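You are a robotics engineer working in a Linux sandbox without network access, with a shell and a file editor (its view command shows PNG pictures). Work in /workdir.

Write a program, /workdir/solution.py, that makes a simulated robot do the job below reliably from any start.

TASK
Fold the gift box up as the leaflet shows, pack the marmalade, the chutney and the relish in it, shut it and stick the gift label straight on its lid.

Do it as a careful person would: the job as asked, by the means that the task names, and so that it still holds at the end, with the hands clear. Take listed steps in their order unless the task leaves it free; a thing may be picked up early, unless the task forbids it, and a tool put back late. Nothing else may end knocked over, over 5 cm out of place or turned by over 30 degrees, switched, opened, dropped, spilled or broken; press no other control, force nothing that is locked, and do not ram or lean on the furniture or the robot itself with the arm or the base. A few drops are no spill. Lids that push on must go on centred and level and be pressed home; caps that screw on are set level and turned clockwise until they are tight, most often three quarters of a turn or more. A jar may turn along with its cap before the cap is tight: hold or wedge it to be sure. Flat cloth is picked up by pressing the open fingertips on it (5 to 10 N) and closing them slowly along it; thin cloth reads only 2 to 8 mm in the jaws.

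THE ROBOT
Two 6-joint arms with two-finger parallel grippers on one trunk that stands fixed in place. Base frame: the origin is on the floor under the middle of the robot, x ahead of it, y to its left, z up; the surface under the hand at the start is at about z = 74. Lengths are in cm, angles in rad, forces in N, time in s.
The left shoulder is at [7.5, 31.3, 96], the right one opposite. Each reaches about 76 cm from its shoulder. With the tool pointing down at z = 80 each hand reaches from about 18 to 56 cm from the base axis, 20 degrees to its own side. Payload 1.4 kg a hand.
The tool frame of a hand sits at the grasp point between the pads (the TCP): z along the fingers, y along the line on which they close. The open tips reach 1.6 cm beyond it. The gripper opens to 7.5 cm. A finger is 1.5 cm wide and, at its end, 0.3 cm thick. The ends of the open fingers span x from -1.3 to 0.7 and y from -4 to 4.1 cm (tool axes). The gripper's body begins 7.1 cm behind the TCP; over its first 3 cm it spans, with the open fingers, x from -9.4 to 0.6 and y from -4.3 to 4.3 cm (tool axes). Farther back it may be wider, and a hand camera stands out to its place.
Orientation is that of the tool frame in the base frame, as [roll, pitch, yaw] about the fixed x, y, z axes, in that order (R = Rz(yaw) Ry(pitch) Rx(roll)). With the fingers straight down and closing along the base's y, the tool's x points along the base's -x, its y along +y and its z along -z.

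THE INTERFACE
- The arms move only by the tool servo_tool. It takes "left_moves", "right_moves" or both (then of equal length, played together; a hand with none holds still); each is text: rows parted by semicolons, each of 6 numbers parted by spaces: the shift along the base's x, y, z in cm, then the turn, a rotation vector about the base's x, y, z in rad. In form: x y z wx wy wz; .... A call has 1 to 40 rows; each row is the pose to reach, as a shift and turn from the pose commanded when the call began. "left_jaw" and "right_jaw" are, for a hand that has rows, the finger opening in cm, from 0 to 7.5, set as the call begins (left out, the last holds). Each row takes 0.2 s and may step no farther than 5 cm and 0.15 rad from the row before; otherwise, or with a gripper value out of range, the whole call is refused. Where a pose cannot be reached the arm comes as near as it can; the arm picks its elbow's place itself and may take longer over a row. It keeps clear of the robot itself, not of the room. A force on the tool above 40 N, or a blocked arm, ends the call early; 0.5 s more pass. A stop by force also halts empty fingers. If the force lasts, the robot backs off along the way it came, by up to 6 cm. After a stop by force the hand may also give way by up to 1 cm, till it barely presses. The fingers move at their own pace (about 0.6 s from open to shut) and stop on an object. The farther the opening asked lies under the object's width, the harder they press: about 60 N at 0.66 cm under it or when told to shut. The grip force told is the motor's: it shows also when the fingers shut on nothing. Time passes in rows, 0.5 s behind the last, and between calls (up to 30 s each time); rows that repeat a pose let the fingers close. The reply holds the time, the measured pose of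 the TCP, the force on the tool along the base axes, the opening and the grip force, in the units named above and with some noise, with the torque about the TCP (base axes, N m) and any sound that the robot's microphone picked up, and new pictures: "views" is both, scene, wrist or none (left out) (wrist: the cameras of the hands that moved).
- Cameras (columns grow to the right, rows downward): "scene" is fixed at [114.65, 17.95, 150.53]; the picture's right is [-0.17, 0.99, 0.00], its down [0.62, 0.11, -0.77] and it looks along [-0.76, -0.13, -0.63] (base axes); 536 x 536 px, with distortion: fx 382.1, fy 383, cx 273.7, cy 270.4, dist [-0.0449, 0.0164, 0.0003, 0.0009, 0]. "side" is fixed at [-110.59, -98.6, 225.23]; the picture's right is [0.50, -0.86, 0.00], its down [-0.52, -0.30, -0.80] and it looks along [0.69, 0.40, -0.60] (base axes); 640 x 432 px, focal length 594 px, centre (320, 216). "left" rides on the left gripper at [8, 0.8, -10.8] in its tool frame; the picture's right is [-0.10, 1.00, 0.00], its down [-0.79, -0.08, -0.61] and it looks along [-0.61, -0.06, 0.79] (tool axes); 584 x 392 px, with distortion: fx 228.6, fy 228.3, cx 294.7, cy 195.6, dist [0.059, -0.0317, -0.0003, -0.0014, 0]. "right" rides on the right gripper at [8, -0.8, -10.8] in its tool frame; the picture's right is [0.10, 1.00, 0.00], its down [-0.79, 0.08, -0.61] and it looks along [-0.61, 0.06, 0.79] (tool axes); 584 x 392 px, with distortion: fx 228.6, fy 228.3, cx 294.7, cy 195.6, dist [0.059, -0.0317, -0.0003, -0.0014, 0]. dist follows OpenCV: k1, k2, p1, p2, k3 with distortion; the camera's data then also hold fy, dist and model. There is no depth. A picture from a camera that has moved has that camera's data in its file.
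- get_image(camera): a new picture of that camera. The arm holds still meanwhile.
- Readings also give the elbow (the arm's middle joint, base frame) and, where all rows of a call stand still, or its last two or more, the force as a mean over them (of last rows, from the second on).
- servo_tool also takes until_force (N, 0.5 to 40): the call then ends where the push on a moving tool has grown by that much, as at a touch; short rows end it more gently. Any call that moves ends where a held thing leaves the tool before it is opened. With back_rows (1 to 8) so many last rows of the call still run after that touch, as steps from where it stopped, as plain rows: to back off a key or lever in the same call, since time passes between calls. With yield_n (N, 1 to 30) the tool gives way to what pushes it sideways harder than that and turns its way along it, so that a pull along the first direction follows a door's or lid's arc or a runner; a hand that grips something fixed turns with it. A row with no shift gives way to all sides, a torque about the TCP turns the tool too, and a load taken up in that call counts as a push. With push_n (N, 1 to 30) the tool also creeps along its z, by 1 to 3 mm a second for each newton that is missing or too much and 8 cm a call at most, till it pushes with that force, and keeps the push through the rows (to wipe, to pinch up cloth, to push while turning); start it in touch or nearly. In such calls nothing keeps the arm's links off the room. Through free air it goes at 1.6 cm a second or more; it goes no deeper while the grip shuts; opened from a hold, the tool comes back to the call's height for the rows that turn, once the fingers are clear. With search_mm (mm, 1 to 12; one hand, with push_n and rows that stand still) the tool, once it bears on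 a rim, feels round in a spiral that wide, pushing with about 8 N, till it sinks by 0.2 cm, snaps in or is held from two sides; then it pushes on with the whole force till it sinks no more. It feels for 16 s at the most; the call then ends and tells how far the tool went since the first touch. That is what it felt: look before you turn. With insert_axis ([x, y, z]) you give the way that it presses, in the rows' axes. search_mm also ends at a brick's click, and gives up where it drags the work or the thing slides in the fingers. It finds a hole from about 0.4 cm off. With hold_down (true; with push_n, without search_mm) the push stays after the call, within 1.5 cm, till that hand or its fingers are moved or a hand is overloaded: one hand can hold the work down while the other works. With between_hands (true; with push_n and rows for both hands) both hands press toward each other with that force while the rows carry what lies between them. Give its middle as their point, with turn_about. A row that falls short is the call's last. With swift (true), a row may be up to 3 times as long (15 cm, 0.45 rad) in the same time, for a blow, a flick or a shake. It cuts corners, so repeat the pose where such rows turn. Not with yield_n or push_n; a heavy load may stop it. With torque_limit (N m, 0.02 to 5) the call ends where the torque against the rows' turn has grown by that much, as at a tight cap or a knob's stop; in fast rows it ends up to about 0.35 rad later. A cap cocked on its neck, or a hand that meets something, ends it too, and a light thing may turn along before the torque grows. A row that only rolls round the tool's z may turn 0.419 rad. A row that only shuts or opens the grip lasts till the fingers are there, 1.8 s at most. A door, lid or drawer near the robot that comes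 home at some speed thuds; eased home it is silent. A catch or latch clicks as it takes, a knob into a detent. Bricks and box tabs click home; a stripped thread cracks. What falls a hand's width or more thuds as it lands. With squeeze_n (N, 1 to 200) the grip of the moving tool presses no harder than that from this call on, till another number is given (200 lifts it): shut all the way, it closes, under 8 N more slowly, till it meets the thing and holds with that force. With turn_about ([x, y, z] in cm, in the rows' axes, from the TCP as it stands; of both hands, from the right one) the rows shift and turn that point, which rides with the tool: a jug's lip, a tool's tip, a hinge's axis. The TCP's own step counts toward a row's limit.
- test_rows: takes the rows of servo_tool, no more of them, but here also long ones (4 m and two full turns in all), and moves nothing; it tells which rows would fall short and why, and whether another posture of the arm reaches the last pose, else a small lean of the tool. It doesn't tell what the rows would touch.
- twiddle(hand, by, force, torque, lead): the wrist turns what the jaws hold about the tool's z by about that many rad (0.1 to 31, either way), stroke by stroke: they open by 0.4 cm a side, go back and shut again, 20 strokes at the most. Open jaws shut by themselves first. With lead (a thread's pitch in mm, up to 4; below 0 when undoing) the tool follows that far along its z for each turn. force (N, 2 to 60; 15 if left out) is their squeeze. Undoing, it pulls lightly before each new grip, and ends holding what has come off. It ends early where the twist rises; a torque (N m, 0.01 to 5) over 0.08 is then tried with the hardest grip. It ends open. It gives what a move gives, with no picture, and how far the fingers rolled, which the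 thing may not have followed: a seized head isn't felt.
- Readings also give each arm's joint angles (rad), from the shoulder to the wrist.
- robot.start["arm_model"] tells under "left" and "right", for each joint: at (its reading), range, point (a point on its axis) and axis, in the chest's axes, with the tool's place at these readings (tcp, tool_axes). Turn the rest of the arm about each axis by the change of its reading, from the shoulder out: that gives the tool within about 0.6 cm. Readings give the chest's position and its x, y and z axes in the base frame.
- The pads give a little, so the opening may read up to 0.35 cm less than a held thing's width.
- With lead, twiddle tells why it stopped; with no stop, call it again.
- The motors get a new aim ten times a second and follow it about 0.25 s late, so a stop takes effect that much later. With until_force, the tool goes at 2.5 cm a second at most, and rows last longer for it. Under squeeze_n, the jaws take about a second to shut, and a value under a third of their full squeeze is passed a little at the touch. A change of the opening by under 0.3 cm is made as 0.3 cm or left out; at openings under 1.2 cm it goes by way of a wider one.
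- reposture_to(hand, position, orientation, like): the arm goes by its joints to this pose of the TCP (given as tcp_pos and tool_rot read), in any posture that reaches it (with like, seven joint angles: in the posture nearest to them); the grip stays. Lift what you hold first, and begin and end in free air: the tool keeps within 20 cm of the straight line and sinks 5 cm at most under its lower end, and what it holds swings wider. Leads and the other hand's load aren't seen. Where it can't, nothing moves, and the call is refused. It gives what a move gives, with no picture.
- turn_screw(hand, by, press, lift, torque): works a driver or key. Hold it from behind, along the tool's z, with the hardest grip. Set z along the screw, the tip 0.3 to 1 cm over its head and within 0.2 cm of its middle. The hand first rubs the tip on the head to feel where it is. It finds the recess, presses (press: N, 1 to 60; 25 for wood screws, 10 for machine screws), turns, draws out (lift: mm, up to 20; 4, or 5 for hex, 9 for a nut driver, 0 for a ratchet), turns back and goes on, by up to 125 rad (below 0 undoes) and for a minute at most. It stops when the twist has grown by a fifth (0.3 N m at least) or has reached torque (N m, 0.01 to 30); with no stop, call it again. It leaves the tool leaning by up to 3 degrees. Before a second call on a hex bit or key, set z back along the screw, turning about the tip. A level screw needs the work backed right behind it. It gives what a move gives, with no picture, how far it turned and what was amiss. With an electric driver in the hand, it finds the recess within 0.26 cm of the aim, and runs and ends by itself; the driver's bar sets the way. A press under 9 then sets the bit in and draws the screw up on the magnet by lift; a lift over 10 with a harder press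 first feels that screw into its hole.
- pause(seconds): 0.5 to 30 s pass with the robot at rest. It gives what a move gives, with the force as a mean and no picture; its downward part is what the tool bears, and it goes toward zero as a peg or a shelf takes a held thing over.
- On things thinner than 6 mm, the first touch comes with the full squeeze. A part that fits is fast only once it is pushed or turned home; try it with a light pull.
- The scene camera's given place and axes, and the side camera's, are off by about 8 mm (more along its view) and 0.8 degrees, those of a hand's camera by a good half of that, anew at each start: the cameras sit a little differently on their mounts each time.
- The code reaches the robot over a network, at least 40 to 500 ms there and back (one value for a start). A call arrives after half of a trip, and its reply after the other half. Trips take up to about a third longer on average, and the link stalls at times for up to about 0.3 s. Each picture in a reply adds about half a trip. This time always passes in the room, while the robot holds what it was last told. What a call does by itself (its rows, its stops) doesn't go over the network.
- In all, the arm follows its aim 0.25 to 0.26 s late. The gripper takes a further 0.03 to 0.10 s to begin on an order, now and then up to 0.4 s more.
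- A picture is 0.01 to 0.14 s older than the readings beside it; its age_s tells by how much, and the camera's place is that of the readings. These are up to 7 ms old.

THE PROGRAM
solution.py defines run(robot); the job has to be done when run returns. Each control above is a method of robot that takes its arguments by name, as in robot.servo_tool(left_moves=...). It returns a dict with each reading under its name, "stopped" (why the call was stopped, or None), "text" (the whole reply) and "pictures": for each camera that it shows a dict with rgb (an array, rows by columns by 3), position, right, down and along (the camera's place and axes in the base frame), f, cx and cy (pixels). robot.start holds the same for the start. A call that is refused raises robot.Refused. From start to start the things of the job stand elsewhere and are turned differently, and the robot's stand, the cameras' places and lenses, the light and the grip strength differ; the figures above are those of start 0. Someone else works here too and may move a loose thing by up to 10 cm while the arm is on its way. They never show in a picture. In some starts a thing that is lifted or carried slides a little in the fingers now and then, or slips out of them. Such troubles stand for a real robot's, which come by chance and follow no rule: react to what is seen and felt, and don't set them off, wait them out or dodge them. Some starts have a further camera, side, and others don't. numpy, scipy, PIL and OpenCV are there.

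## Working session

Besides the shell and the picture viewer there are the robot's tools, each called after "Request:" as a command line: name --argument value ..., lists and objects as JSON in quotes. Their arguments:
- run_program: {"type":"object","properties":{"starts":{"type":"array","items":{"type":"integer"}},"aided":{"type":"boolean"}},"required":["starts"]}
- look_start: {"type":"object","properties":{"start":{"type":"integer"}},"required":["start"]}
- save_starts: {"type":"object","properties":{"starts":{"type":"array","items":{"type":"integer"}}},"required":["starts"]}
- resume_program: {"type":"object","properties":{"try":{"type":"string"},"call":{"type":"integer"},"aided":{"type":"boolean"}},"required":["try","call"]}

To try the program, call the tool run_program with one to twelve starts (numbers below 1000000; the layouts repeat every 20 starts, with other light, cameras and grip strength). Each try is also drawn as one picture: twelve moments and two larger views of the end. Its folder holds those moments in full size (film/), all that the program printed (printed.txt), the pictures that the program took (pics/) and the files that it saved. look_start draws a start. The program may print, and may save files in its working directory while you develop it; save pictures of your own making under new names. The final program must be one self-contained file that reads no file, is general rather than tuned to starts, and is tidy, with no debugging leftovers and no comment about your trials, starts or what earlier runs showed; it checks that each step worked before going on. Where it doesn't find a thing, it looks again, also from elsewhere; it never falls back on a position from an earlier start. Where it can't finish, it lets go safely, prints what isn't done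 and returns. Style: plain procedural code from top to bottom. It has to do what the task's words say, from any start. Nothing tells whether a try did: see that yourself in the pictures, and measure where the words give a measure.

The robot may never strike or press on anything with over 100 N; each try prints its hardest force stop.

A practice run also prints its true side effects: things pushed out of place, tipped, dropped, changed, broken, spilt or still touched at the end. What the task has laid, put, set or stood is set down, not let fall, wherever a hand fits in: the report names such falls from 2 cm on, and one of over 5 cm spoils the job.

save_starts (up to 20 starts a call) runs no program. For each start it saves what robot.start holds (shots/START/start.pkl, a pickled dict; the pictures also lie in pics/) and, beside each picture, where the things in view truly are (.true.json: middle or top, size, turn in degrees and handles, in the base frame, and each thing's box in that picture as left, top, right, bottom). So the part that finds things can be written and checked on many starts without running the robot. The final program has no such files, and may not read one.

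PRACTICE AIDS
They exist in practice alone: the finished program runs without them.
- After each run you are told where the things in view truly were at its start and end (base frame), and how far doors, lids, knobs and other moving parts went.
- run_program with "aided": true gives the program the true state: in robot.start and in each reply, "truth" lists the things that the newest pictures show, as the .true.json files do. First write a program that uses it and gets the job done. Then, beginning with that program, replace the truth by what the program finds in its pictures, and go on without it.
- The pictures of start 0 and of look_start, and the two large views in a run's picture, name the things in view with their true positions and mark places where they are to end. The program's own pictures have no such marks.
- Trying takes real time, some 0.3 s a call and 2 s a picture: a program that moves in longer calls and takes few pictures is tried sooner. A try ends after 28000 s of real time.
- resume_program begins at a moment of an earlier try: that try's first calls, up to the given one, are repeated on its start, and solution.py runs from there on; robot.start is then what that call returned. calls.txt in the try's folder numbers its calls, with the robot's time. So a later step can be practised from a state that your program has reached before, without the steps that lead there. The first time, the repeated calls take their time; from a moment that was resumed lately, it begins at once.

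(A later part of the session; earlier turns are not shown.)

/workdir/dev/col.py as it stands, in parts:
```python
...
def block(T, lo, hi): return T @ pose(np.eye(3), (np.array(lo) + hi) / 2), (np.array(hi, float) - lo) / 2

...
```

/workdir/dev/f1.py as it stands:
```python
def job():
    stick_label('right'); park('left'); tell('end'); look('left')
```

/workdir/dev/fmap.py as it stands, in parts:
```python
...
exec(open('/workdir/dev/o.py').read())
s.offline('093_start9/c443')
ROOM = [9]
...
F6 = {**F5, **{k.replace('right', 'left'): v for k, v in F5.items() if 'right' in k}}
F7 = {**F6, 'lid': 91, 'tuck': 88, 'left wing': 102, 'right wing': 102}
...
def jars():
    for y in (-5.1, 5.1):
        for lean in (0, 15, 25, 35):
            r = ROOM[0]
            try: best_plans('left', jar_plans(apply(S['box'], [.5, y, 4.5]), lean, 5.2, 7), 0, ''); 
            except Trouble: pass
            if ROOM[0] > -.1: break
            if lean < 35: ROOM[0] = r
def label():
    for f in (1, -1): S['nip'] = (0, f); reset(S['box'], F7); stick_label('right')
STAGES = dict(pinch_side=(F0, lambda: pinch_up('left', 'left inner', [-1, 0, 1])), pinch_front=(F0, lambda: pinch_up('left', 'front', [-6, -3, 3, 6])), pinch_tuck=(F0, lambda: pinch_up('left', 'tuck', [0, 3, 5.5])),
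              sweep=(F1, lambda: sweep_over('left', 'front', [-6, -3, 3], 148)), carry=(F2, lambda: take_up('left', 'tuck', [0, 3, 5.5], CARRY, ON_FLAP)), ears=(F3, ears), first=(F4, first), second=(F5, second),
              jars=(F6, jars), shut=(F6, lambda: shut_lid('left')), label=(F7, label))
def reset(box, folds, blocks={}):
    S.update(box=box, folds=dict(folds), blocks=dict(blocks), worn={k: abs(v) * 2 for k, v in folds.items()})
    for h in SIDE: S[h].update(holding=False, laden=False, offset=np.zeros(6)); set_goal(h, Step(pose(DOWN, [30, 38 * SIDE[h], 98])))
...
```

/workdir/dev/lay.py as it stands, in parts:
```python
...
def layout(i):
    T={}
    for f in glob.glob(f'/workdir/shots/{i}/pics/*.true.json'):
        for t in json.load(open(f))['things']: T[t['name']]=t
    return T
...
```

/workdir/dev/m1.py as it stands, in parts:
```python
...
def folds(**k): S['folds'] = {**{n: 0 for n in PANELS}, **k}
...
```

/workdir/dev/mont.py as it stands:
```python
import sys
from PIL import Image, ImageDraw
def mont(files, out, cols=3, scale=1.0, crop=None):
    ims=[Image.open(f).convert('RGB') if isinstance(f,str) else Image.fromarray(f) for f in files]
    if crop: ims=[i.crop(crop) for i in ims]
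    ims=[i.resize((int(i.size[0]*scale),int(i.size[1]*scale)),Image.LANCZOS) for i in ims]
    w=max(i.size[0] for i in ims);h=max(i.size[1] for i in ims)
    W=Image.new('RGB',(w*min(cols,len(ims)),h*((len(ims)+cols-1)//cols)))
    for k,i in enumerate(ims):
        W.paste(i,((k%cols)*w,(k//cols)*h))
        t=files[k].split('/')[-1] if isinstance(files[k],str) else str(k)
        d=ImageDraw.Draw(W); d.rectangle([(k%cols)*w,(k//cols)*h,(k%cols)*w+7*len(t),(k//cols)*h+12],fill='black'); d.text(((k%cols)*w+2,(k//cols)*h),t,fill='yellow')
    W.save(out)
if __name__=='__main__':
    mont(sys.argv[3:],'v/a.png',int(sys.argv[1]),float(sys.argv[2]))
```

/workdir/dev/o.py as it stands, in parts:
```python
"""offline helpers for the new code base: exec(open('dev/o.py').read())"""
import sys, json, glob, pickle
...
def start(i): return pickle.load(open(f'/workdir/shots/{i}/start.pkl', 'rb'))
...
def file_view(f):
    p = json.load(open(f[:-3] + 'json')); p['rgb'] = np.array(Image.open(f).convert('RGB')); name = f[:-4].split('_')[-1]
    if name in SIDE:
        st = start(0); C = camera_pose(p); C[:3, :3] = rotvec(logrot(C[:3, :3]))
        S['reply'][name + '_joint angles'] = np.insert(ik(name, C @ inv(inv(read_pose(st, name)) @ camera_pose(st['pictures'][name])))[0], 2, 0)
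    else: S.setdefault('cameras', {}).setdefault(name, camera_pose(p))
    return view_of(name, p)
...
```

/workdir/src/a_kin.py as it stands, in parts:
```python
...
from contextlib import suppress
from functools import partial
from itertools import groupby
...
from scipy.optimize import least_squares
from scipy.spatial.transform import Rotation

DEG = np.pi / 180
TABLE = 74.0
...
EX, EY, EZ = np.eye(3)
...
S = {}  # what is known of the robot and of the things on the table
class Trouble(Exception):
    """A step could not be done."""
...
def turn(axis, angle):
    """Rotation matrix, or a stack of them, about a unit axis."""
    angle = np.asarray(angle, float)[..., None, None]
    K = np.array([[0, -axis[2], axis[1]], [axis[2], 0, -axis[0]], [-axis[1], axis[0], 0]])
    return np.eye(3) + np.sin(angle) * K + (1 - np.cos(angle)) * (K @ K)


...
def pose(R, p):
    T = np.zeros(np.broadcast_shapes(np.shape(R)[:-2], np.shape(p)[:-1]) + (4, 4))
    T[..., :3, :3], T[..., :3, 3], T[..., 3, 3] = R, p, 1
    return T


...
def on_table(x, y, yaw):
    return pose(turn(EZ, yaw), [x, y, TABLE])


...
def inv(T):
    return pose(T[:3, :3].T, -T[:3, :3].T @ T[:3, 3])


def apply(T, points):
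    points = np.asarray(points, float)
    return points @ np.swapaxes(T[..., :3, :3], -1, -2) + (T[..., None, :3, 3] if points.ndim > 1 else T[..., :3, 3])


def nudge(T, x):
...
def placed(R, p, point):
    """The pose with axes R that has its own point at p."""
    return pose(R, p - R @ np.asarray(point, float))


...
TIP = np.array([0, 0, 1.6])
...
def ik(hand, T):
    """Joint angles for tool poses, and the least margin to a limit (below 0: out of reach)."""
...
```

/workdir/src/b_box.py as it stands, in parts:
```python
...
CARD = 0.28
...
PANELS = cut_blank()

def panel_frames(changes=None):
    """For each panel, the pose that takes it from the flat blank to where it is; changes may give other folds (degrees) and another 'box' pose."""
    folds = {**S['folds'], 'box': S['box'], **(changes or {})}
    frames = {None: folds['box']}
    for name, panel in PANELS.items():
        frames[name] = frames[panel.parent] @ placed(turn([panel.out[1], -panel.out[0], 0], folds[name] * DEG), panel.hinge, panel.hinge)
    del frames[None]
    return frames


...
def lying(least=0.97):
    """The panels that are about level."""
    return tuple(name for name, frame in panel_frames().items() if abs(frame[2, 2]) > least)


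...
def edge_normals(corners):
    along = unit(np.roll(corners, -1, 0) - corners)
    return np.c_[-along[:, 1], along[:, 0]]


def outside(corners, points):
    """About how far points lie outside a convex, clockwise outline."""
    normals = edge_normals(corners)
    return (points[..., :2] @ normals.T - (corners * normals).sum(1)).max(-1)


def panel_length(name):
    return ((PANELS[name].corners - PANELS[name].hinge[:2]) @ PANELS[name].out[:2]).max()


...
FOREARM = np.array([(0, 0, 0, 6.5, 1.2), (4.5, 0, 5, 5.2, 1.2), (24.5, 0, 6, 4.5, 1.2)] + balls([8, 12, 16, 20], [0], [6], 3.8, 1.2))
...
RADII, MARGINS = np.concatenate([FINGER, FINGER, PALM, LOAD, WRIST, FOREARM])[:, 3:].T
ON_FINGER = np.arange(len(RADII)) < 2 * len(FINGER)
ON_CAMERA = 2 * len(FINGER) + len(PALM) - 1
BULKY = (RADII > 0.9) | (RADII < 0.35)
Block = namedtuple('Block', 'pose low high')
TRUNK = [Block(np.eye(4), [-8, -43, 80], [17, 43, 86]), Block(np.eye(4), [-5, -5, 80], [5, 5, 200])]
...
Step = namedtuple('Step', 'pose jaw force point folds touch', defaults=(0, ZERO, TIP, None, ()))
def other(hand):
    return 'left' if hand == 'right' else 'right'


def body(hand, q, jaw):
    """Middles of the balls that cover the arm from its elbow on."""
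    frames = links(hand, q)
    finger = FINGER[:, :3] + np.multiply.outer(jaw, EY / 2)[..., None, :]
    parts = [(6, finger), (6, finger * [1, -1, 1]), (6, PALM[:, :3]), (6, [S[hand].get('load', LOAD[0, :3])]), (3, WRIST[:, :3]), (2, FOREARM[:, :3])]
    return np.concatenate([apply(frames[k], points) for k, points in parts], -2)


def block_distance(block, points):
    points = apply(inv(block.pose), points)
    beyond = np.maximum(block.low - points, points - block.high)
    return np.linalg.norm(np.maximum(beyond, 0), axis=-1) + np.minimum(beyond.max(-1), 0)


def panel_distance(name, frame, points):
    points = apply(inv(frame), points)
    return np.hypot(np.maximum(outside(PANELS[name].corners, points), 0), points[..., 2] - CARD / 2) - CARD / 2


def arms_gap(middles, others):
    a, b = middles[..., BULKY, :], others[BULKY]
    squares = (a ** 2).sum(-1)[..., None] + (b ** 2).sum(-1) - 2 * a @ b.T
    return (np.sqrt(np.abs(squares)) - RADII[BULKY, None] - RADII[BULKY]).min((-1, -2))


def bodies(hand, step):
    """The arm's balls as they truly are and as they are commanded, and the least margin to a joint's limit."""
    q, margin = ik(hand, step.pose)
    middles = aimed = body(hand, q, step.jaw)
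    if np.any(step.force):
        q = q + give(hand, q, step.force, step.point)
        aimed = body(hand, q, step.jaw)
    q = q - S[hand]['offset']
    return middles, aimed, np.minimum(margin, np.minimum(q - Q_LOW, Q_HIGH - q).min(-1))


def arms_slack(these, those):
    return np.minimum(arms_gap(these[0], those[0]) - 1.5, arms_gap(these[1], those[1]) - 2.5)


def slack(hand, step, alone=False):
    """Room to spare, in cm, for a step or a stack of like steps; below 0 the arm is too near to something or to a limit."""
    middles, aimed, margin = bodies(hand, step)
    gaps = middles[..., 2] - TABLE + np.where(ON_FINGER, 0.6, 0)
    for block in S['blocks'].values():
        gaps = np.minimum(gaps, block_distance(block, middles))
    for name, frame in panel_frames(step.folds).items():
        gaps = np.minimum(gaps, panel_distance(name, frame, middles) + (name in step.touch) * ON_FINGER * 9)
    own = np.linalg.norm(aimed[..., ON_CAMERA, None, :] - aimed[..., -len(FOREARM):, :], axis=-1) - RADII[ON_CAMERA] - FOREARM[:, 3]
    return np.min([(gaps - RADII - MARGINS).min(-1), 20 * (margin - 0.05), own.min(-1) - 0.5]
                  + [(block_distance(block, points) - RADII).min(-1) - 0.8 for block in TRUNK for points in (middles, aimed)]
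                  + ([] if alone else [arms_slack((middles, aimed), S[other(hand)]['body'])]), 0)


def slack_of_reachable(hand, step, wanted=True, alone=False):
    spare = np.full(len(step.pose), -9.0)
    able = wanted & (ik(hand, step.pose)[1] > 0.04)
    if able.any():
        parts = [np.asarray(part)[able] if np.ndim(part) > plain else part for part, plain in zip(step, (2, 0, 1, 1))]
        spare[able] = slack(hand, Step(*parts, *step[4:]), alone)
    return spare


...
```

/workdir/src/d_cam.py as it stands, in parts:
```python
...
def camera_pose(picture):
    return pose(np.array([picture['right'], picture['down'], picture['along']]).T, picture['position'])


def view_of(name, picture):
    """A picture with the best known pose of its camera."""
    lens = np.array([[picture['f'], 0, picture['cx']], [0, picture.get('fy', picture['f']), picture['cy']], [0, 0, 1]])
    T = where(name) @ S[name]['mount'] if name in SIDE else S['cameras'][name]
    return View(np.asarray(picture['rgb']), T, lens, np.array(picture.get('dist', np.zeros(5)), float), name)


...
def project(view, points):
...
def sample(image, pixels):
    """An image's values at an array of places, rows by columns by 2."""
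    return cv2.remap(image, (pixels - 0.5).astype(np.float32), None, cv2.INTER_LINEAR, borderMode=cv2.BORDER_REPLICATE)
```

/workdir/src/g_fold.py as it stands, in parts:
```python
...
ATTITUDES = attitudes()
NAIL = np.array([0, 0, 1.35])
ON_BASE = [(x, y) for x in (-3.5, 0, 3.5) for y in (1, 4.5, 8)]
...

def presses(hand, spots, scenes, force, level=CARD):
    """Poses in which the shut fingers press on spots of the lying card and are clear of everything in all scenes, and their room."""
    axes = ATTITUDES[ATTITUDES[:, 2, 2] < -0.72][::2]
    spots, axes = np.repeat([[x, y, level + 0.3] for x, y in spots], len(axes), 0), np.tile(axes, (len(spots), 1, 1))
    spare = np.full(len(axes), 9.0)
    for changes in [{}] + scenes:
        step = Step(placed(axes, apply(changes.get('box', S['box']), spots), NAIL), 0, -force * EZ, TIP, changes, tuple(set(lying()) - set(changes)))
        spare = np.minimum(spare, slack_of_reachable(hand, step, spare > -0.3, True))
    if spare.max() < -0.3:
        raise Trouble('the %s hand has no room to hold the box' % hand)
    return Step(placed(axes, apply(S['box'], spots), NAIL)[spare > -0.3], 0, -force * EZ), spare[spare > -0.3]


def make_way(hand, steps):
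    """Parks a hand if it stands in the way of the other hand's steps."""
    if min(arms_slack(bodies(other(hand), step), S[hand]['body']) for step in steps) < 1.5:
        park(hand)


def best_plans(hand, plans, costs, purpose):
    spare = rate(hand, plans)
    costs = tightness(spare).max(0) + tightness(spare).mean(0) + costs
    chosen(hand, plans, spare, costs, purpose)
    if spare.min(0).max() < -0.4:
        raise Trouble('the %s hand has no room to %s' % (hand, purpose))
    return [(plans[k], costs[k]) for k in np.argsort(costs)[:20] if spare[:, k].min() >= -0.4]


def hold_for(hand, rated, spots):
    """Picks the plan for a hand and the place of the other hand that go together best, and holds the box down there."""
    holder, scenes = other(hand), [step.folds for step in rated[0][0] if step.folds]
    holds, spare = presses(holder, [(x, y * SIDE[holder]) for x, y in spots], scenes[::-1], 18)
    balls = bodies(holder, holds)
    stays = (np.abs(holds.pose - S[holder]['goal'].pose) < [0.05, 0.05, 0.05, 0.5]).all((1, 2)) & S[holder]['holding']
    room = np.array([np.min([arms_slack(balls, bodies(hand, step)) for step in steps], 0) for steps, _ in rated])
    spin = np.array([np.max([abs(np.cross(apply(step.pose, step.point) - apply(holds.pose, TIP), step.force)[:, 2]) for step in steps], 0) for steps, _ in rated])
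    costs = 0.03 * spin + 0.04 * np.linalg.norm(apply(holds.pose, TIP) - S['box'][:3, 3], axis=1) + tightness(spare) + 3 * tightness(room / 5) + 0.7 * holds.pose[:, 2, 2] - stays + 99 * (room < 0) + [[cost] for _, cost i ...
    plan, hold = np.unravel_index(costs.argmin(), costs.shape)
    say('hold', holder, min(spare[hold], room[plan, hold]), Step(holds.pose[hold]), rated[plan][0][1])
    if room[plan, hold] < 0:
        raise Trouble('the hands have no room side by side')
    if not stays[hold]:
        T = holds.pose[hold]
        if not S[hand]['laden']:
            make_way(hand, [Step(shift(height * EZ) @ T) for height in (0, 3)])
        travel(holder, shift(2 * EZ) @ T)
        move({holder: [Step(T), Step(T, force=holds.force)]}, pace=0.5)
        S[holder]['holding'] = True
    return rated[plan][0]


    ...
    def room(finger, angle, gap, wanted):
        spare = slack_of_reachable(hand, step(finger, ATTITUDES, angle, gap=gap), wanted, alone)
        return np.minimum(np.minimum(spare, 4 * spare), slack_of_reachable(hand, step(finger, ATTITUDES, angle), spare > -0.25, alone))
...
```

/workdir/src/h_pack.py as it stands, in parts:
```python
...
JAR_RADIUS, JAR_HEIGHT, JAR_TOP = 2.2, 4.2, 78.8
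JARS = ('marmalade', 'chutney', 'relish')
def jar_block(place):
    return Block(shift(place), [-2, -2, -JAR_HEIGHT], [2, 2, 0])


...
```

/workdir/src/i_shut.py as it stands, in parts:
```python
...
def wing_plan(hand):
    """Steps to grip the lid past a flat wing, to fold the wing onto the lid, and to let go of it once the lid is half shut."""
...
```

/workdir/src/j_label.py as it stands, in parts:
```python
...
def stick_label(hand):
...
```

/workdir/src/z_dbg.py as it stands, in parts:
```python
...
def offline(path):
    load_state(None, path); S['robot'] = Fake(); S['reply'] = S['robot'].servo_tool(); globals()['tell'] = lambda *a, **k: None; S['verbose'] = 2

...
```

```bash
cd /workdir && python3 - <<'E'
s=open('src/b_box.py').read()
old=s[s.index("def slack(hand"):s.index("def slack_of_reachable")]
new='''def card_slack(middles, frames, touch):
    gaps = [panel_distance(name, frame, middles) + (name in touch) * ON_FINGER * 9 for name, frame in frames.items()]
    return (np.min(gaps, 0) - RADII - MARGINS).min(-1)


def slack(hand, step, alone=False):
    """Room to spare, in cm, for a step or a stack of like steps; below 0 the arm is too near to something or to a limit."""
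    middles, aimed, margin = bodies(hand, step)
    gaps = np.min([middles[..., 2] - TABLE + 0.6 * ON_FINGER] + [block_distance(block, middles) for block in S['blocks'].values()], 0)
    own = np.linalg.norm(aimed[..., ON_CAMERA, None, :] - aimed[..., -len(FOREARM):, :], axis=-1) - RADII[ON_CAMERA] - FOREARM[:, 3]
    return np.min([(gaps - RADII - MARGINS).min(-1), card_slack(middles, panel_frames(step.folds), step.touch), 20 * (margin - 0.05), own.min(-1) - 0.5]
                  + [(block_distance(block, points) - RADII).min(-1) - 0.8 for block in TRUNK for points in (middles, aimed)]
                  + ([] if alone else [arms_slack((middles, aimed), S[other(hand)]['body'])]), 0)


'''
s=s.replace(old,new)
old=s[s.index("def outside("):s.index("def panel_length")]
new='''def outside(corners, points):
    """About how far points lie outside a convex, clockwise outline."""
    normals = edge_normals(corners)
    beyond = normals @ np.reshape(points[..., :2], (-1, 2)).T - (corners * normals).sum(1)[:, None]
    return beyond.max(0).reshape(points.shape[:-1])


'''
s=s.replace(old,new)
old=s[s.index("def block_distance("):s.index("def panel_distance")]
new='''def block_distance(block, points):
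    points = np.moveaxis(apply(inv(block.pose), points), -1, 0)
    beyond = np.array([np.maximum(low - part, part - high) for part, low, high in zip(points, block.low, block.high)])
    return np.sqrt((np.maximum(beyond, 0) ** 2).sum(0)) + np.minimum(beyond.max(0), 0)


'''
s=s.replace(old,new)
old=s[s.index("def arms_gap("):s.index("def bodies")]
new='''def arms_gap(middles, others):
    these = middles[..., BULKY, :]
    gaps = (cdist(others[BULKY], these.reshape(-1, 3)) - RADII[BULKY, None]).min(0)
    return (gaps.reshape(these.shape[:-1]) - RADII[BULKY]).min(-1)


'''
s=s.replace(old,new)
open('src/b_box.py','w').write(s)
s=open('src/a_kin.py').read()
s=s.replace("from scipy.spatial.transform","from scipy.spatial.distance import cdist\nfrom scipy.spatial.transform")
s=s.replace("""    points = np.asarray(points, float)
    return points @ np.swapaxes""","""    points = np.asarray(points, float)
    if T.ndim == 2:
        return (points.reshape(-1, 3) @ T[:3, :3].T + T[:3, 3]).reshape(points.shape)
    return points @ np.swapaxes""")
open('src/a_kin.py','w').write(s)
s=open('src/g_fold.py').read()
old=s[s.index("def presses("):s.index("def make_way")]
new='''def presses(hand, spots, scenes, force, level=CARD):
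    """Poses in which the shut fingers press on spots of level card and are clear of everything in all scenes, and their room."""
    spots, axes = np.repeat([[x, y, level + 0.3] for x, y in spots], len(STEEP), 0), np.tile(STEEP, (len(spots), 1, 1))
    poses = placed(axes, apply(S['box'], spots), NAIL)
    spare = slack_of_reachable(hand, Step(poses, 0, -force * EZ, touch=lying()), alone=True)
    spots, poses, spare = (part[spare > -0.3] for part in (spots, poses, spare))
    middles, now = body(hand, ik(hand, poses)[0], 0), panel_frames()
    for changes in scenes:
        moved = {name: frame for name, frame in panel_frames(changes).items() if not np.allclose(frame, now[name])}
        if 'box' in changes:
            step = Step(placed(poses[:, :3, :3], apply(changes['box'], spots), NAIL), 0, -force * EZ, TIP, changes, lying())
            spare = np.minimum(spare, slack_of_reachable(hand, step, spare > -0.3, True))
        elif moved:
            spare = np.minimum(spare, card_slack(middles, moved, ()))
    if not (spare > -0.3).any():
        raise Trouble('the %s hand has no room to hold the box' % hand)
    return Step(poses[spare > -0.3], 0, -force * EZ), spare[spare > -0.3]


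'''
s=s.replace(old,new)
s=s.replace("NAIL = np","STEEP = ATTITUDES[ATTITUDES[:, 2, 2] < -0.72][::5]\nNAIL = np")
s=s.replace("np.argsort(costs)[:20]","np.argsort(costs)[:12]")
s=s.replace("[arms_slack(balls, bodies(hand, step)) for step in steps], 0) for steps, _ in rated]","[arms_slack(balls, bodies(hand, step)) for step in steps[::-2]], 0) for steps, _ in rated]")
open('src/g_fold.py','w').write(s)
E
./go dev/f1.py 096_start9/c452; export OMP_NUM_THREADS=1; python3 -m cProfile -s tottime dev/fmap.py | head -28 | cut -c1-130
```

```text
pinch_side (np.float64(0.3660157995914716), '') 0.1 s
pinch_front (np.float64(0.2982547114189259), '') 0.1 s
pinch_tuck (np.float64(0.4443113575430488), '') 0.1 s
sweep (-1, 'the hands have no room side by side') 1.7 s
carry (np.float64(0.5817931403381835), '') 3.8 s
ears (np.float64(0.5098449873767152), '') 1.3 s
first (np.float64(-0.15177194309985298), '') 1.2 s
second (np.float64(0.17839153329260393), '') 0.3 s
jars (np.float64(-0.18936544241189568), '') 0.1 s
shut (-1, 'the right hand has no room to fold its wing') 0.7 s
label (-1, 'the right hand has no room to lay the label') 0.0 s
         8022893 function calls (8006253 primitive calls) in 9.683 seconds

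   Ordered by: internal time

   ncalls  tottime  percall  cumtime  percall filename:lineno(function)
   289060    1.826    0.000    2.624    0.000 solution.py:36(turn)
      484    0.735    0.002    0.735    0.002 {built-in method scipy.spatial._distance_pybind.cdist_euclidean}
    25181    0.629    0.000    0.654    0.000 solution.py:73(apply)
   266563    0.618    0.000    1.361    0.000 solution.py:51(pose)
     4245    0.528    0.000    1.475    0.000 solution.py:281(panel_distance)
    13452    0.435    0.000    3.985    0.000 solution.py:181(panel_frames)
   241112    0.413    0.000    1.643    0.000 solution.py:84(placed)
   291787    0.339    0.000    0.468    0.000 _twodim_base_impl.py:176(eye)
    46159    0.317    0.000    0.317    0.000 {method 'reduce' of 'numpy.ufunc' objects}
   323089    0.284    0.000    0.284    0.000 {built-in method numpy.array}
     4296    0.243    0.000    0.484    0.000 solution.py:211(outside)
      484    0.218    0.000    1.110    0.002 solution.py:286(arms_gap)
```

```bash
cd /workdir && python3 - <<'E'
s=open('src/b_box.py').read()
s=s.replace("def panel_frames(",'''@lru_cache(4096)
def hinged(name, degrees):
    panel = PANELS[name]
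    return placed(turn([panel.out[1], -panel.out[0], 0], degrees * DEG), panel.hinge, panel.hinge)


def panel_frames(''')
s=s.replace("frames[panel.parent] @ placed(turn([panel.out[1], -panel.out[0], 0], folds[name] * DEG), panel.hinge, panel.hinge)","frames[panel.parent] @ hinged(name, folds[name])")
open('src/b_box.py','w').write(s)
s=open('src/a_kin.py').read()
s=s.replace("import partial","import lru_cache, partial"); open('src/a_kin.py','w').write(s)
s=open('dev/fmap.py').read()
s=s.replace("""def label():
    for f in (1, -1): S['nip'] = (0, f); reset(S['box'], F7); stick_label('right')""","""def label(f): S['nip'] = (0, f); stick_label('right')""").replace("label=(F7, label)","labelp=(F7, lambda: label(1)), labelm=(F7, lambda: label(-1)), wing=(F6, lambda: wing_plan('left'))")
s=s.replace("for y in (-5.1, 5.1)","for y in (-5, 5)")
open('dev/fmap.py','w').write(s)
E
./go dev/f1.py 096_start9/c452; export OMP_NUM_THREADS=1
cat > dev/fshow.py <<'E'
import pickle,sys
for n in sys.argv[1:]:
    m=pickle.load(open('/workdir/v/map_%s.pkl'%n,'rb')); xs,ys,As=(sorted({k[i] for k in m}) for i in range(3))
    print(n,'cols y',ys[-1],'..',ys[0],'blocks yaw',As)
    for x in xs[::-1]:
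        row=' '.join(''.join('.' if m[x,y,a][0]<=-.4 else 'o' if m[x,y,a][0]<-.2 else 'x' for y in ys[::-1]) for a in As)
        if row.strip('. '): print(x,row)
E
(python3 dev/fmap.py pinch_side pinch_front pinch_tuck sweep carry wing > v/m1.txt 2>&1 &); timeout 570 python3 dev/fmap.py ears first second jars shut labelp labelm; ls v/map*
```

```text
v/map_carry.pkl
v/map_ears.pkl
v/map_first.pkl
v/map_jars.pkl
v/map_labelm.pkl
v/map_labelp.pkl
v/map_pinch_front.pkl
v/map_pinch_side.pkl
v/map_pinch_tuck.pkl
v/map_second.pkl
v/map_shut.pkl
v/map_sweep.pkl
v/map_wing.pkl
```

```bash
cd /workdir && cat > dev/fshow.py <<'E'
import pickle,sys,numpy as np,cv2
rows=[]
for n in sys.argv[1:]:
    m=pickle.load(open('/workdir/v/map_%s.pkl'%n,'rb')); xs,ys,As=(sorted({k[i] for k in m}) for i in range(3)); c=14
    im=np.full((len(xs)*c+34,len(As)*(len(ys)*c+8)+30,3),255,np.uint8)
    T=lambda t,p,k=.35: cv2.putText(im,str(t),p,0,k,(0,0,0),1,cv2.LINE_AA)
    T(n+'   y %d..%d'%(ys[-1],ys[0]),(2,14),.5)
    for j,a in enumerate(As):
        T('yaw %d'%a,(50+j*(len(ys)*c+8),28))
        for r,x in enumerate(xs[::-1]):
            T(x,(4,42+r*c))
            for k,y in enumerate(ys[::-1]):
                v=m[x,y,a][0]; u=26+j*(len(ys)*c+8)+k*c
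                im[32+r*c:31+r*c+c,u:u+c-1]=((150,150,255) if 'side by' in m[x,y,a][1] or 'arms' in m[x,y,a][1] else (255,190,150) if 'hold the box' in m[x,y,a][1] else (215,215,215)) if v<=-.4 else (0,220,255) if v<-.22 else (0,170,0)
    rows.append(im)
if len(rows)%2: rows.append(rows[0]*0+255)
cv2.imwrite('/workdir/v/a.png',np.vstack([np.hstack(rows[i:i+2]) for i in range(0,len(rows),2)]))
E
python3 dev/fshow.py pinch_side pinch_front pinch_tuck sweep carry ears first second jars wing shut labelp labelm
```

```text
(no output)
```

View /workdir/v/a.png

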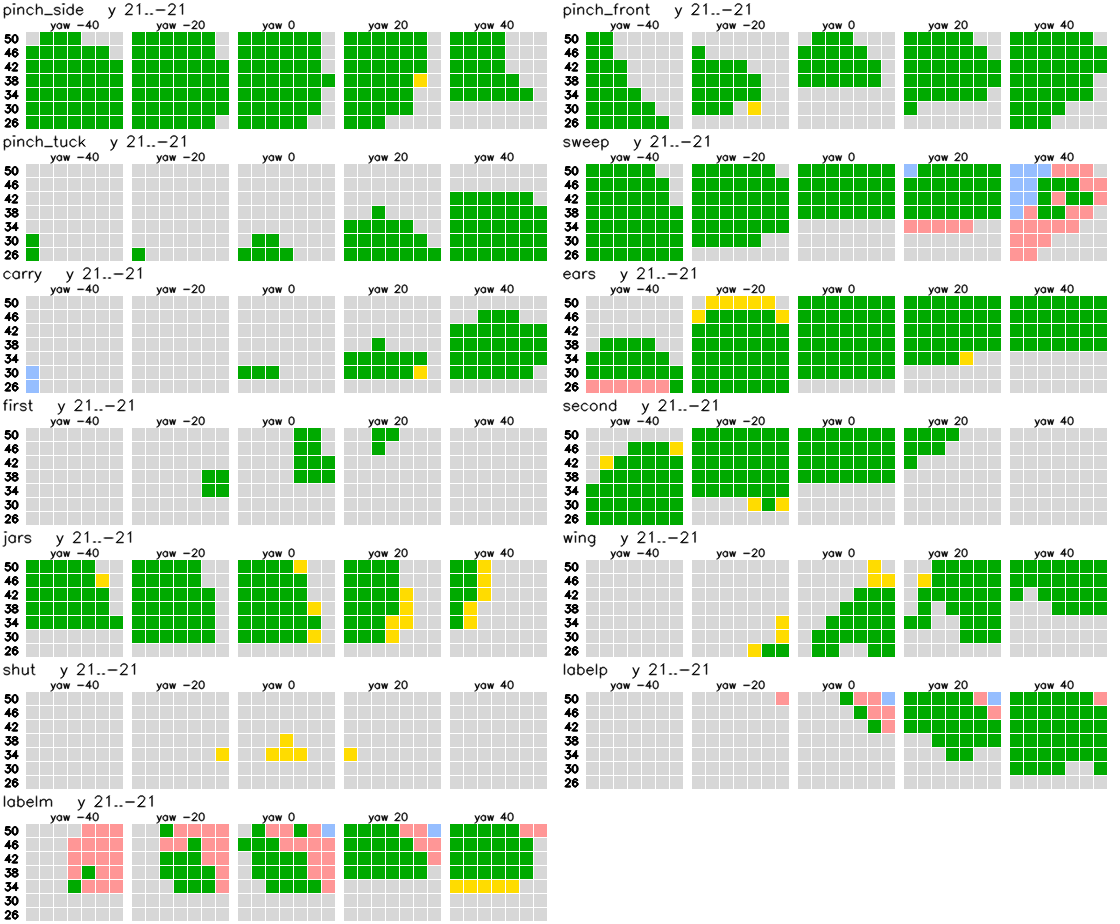

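```bash
cd /workdir && cat > dev/world.py <<'E'
import io, contextlib
with contextlib.redirect_stdout(io.StringIO()): from lay import layout
def world(i):
    t = layout(i); b = t['gift box']; l = t['gift label']; J = np.array([t[n]['centre'] for n in JARS])
    d = max(((a - c) for a in J for c in J), key=np.linalg.norm)
    L = pose(turn(EZ, (l['yaw'] + 90) * DEG), l['centre'])
    blocks = {'feeder': Block(L, [-1.2, -6, -7.5], [9.8, 6, -0.4]), 'tray': Block(on_table(*J.mean(0)[:2], np.arctan2(d[1], d[0])), [-13, -5.5, 0], [13, 5.5, 1.3])}
    for n, p in zip(JARS, J): blocks[n] = jar_block([*p[:2], JAR_TOP])
    return on_table(*b['centre'][:2], (b['yaw'] + 90) * DEG), blocks, L
E
python3 - <<'E'
exec(open('dev/o.py').read()); exec(open('dev/world.py').read())
s.offline('093_start9/c443'); S['folds']=dict.fromkeys(PANELS,0)
o=[]
for i in range(20):
    B,bl,L=world(i); p=start(i)['pictures']; k=2
    X,Y=np.meshgrid(np.arange(95,0,-1/k),np.arange(70,-80,-1/k),indexing='ij'); P=np.dstack([X,Y,X*0+74])
    n='scene' if i==0 else 'side'; S['cameras']={n:camera_pose(p[n])}; v=view_of(n,p[n]); im=sample(v.rgb,project(v,P))
    px=lambda q:(int((70-q[1])*k),int((95-q[0])*k))
    for x in (17,40): cv2.line(im,px((x,43)),px((x,-43)),(0,255,0),1)
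    cv2.line(im,px((17,0)),px((70,0)),(0,255,0),1); cv2.putText(im,str(i),(2,14),0,.5,(0,0,255),2)
    o.append(im)
Image.fromarray(np.vstack([np.hstack(o[i:i+5]) for i in range(0,20,5)])).save('v/a.png')
E
```

```text
(no output)
```

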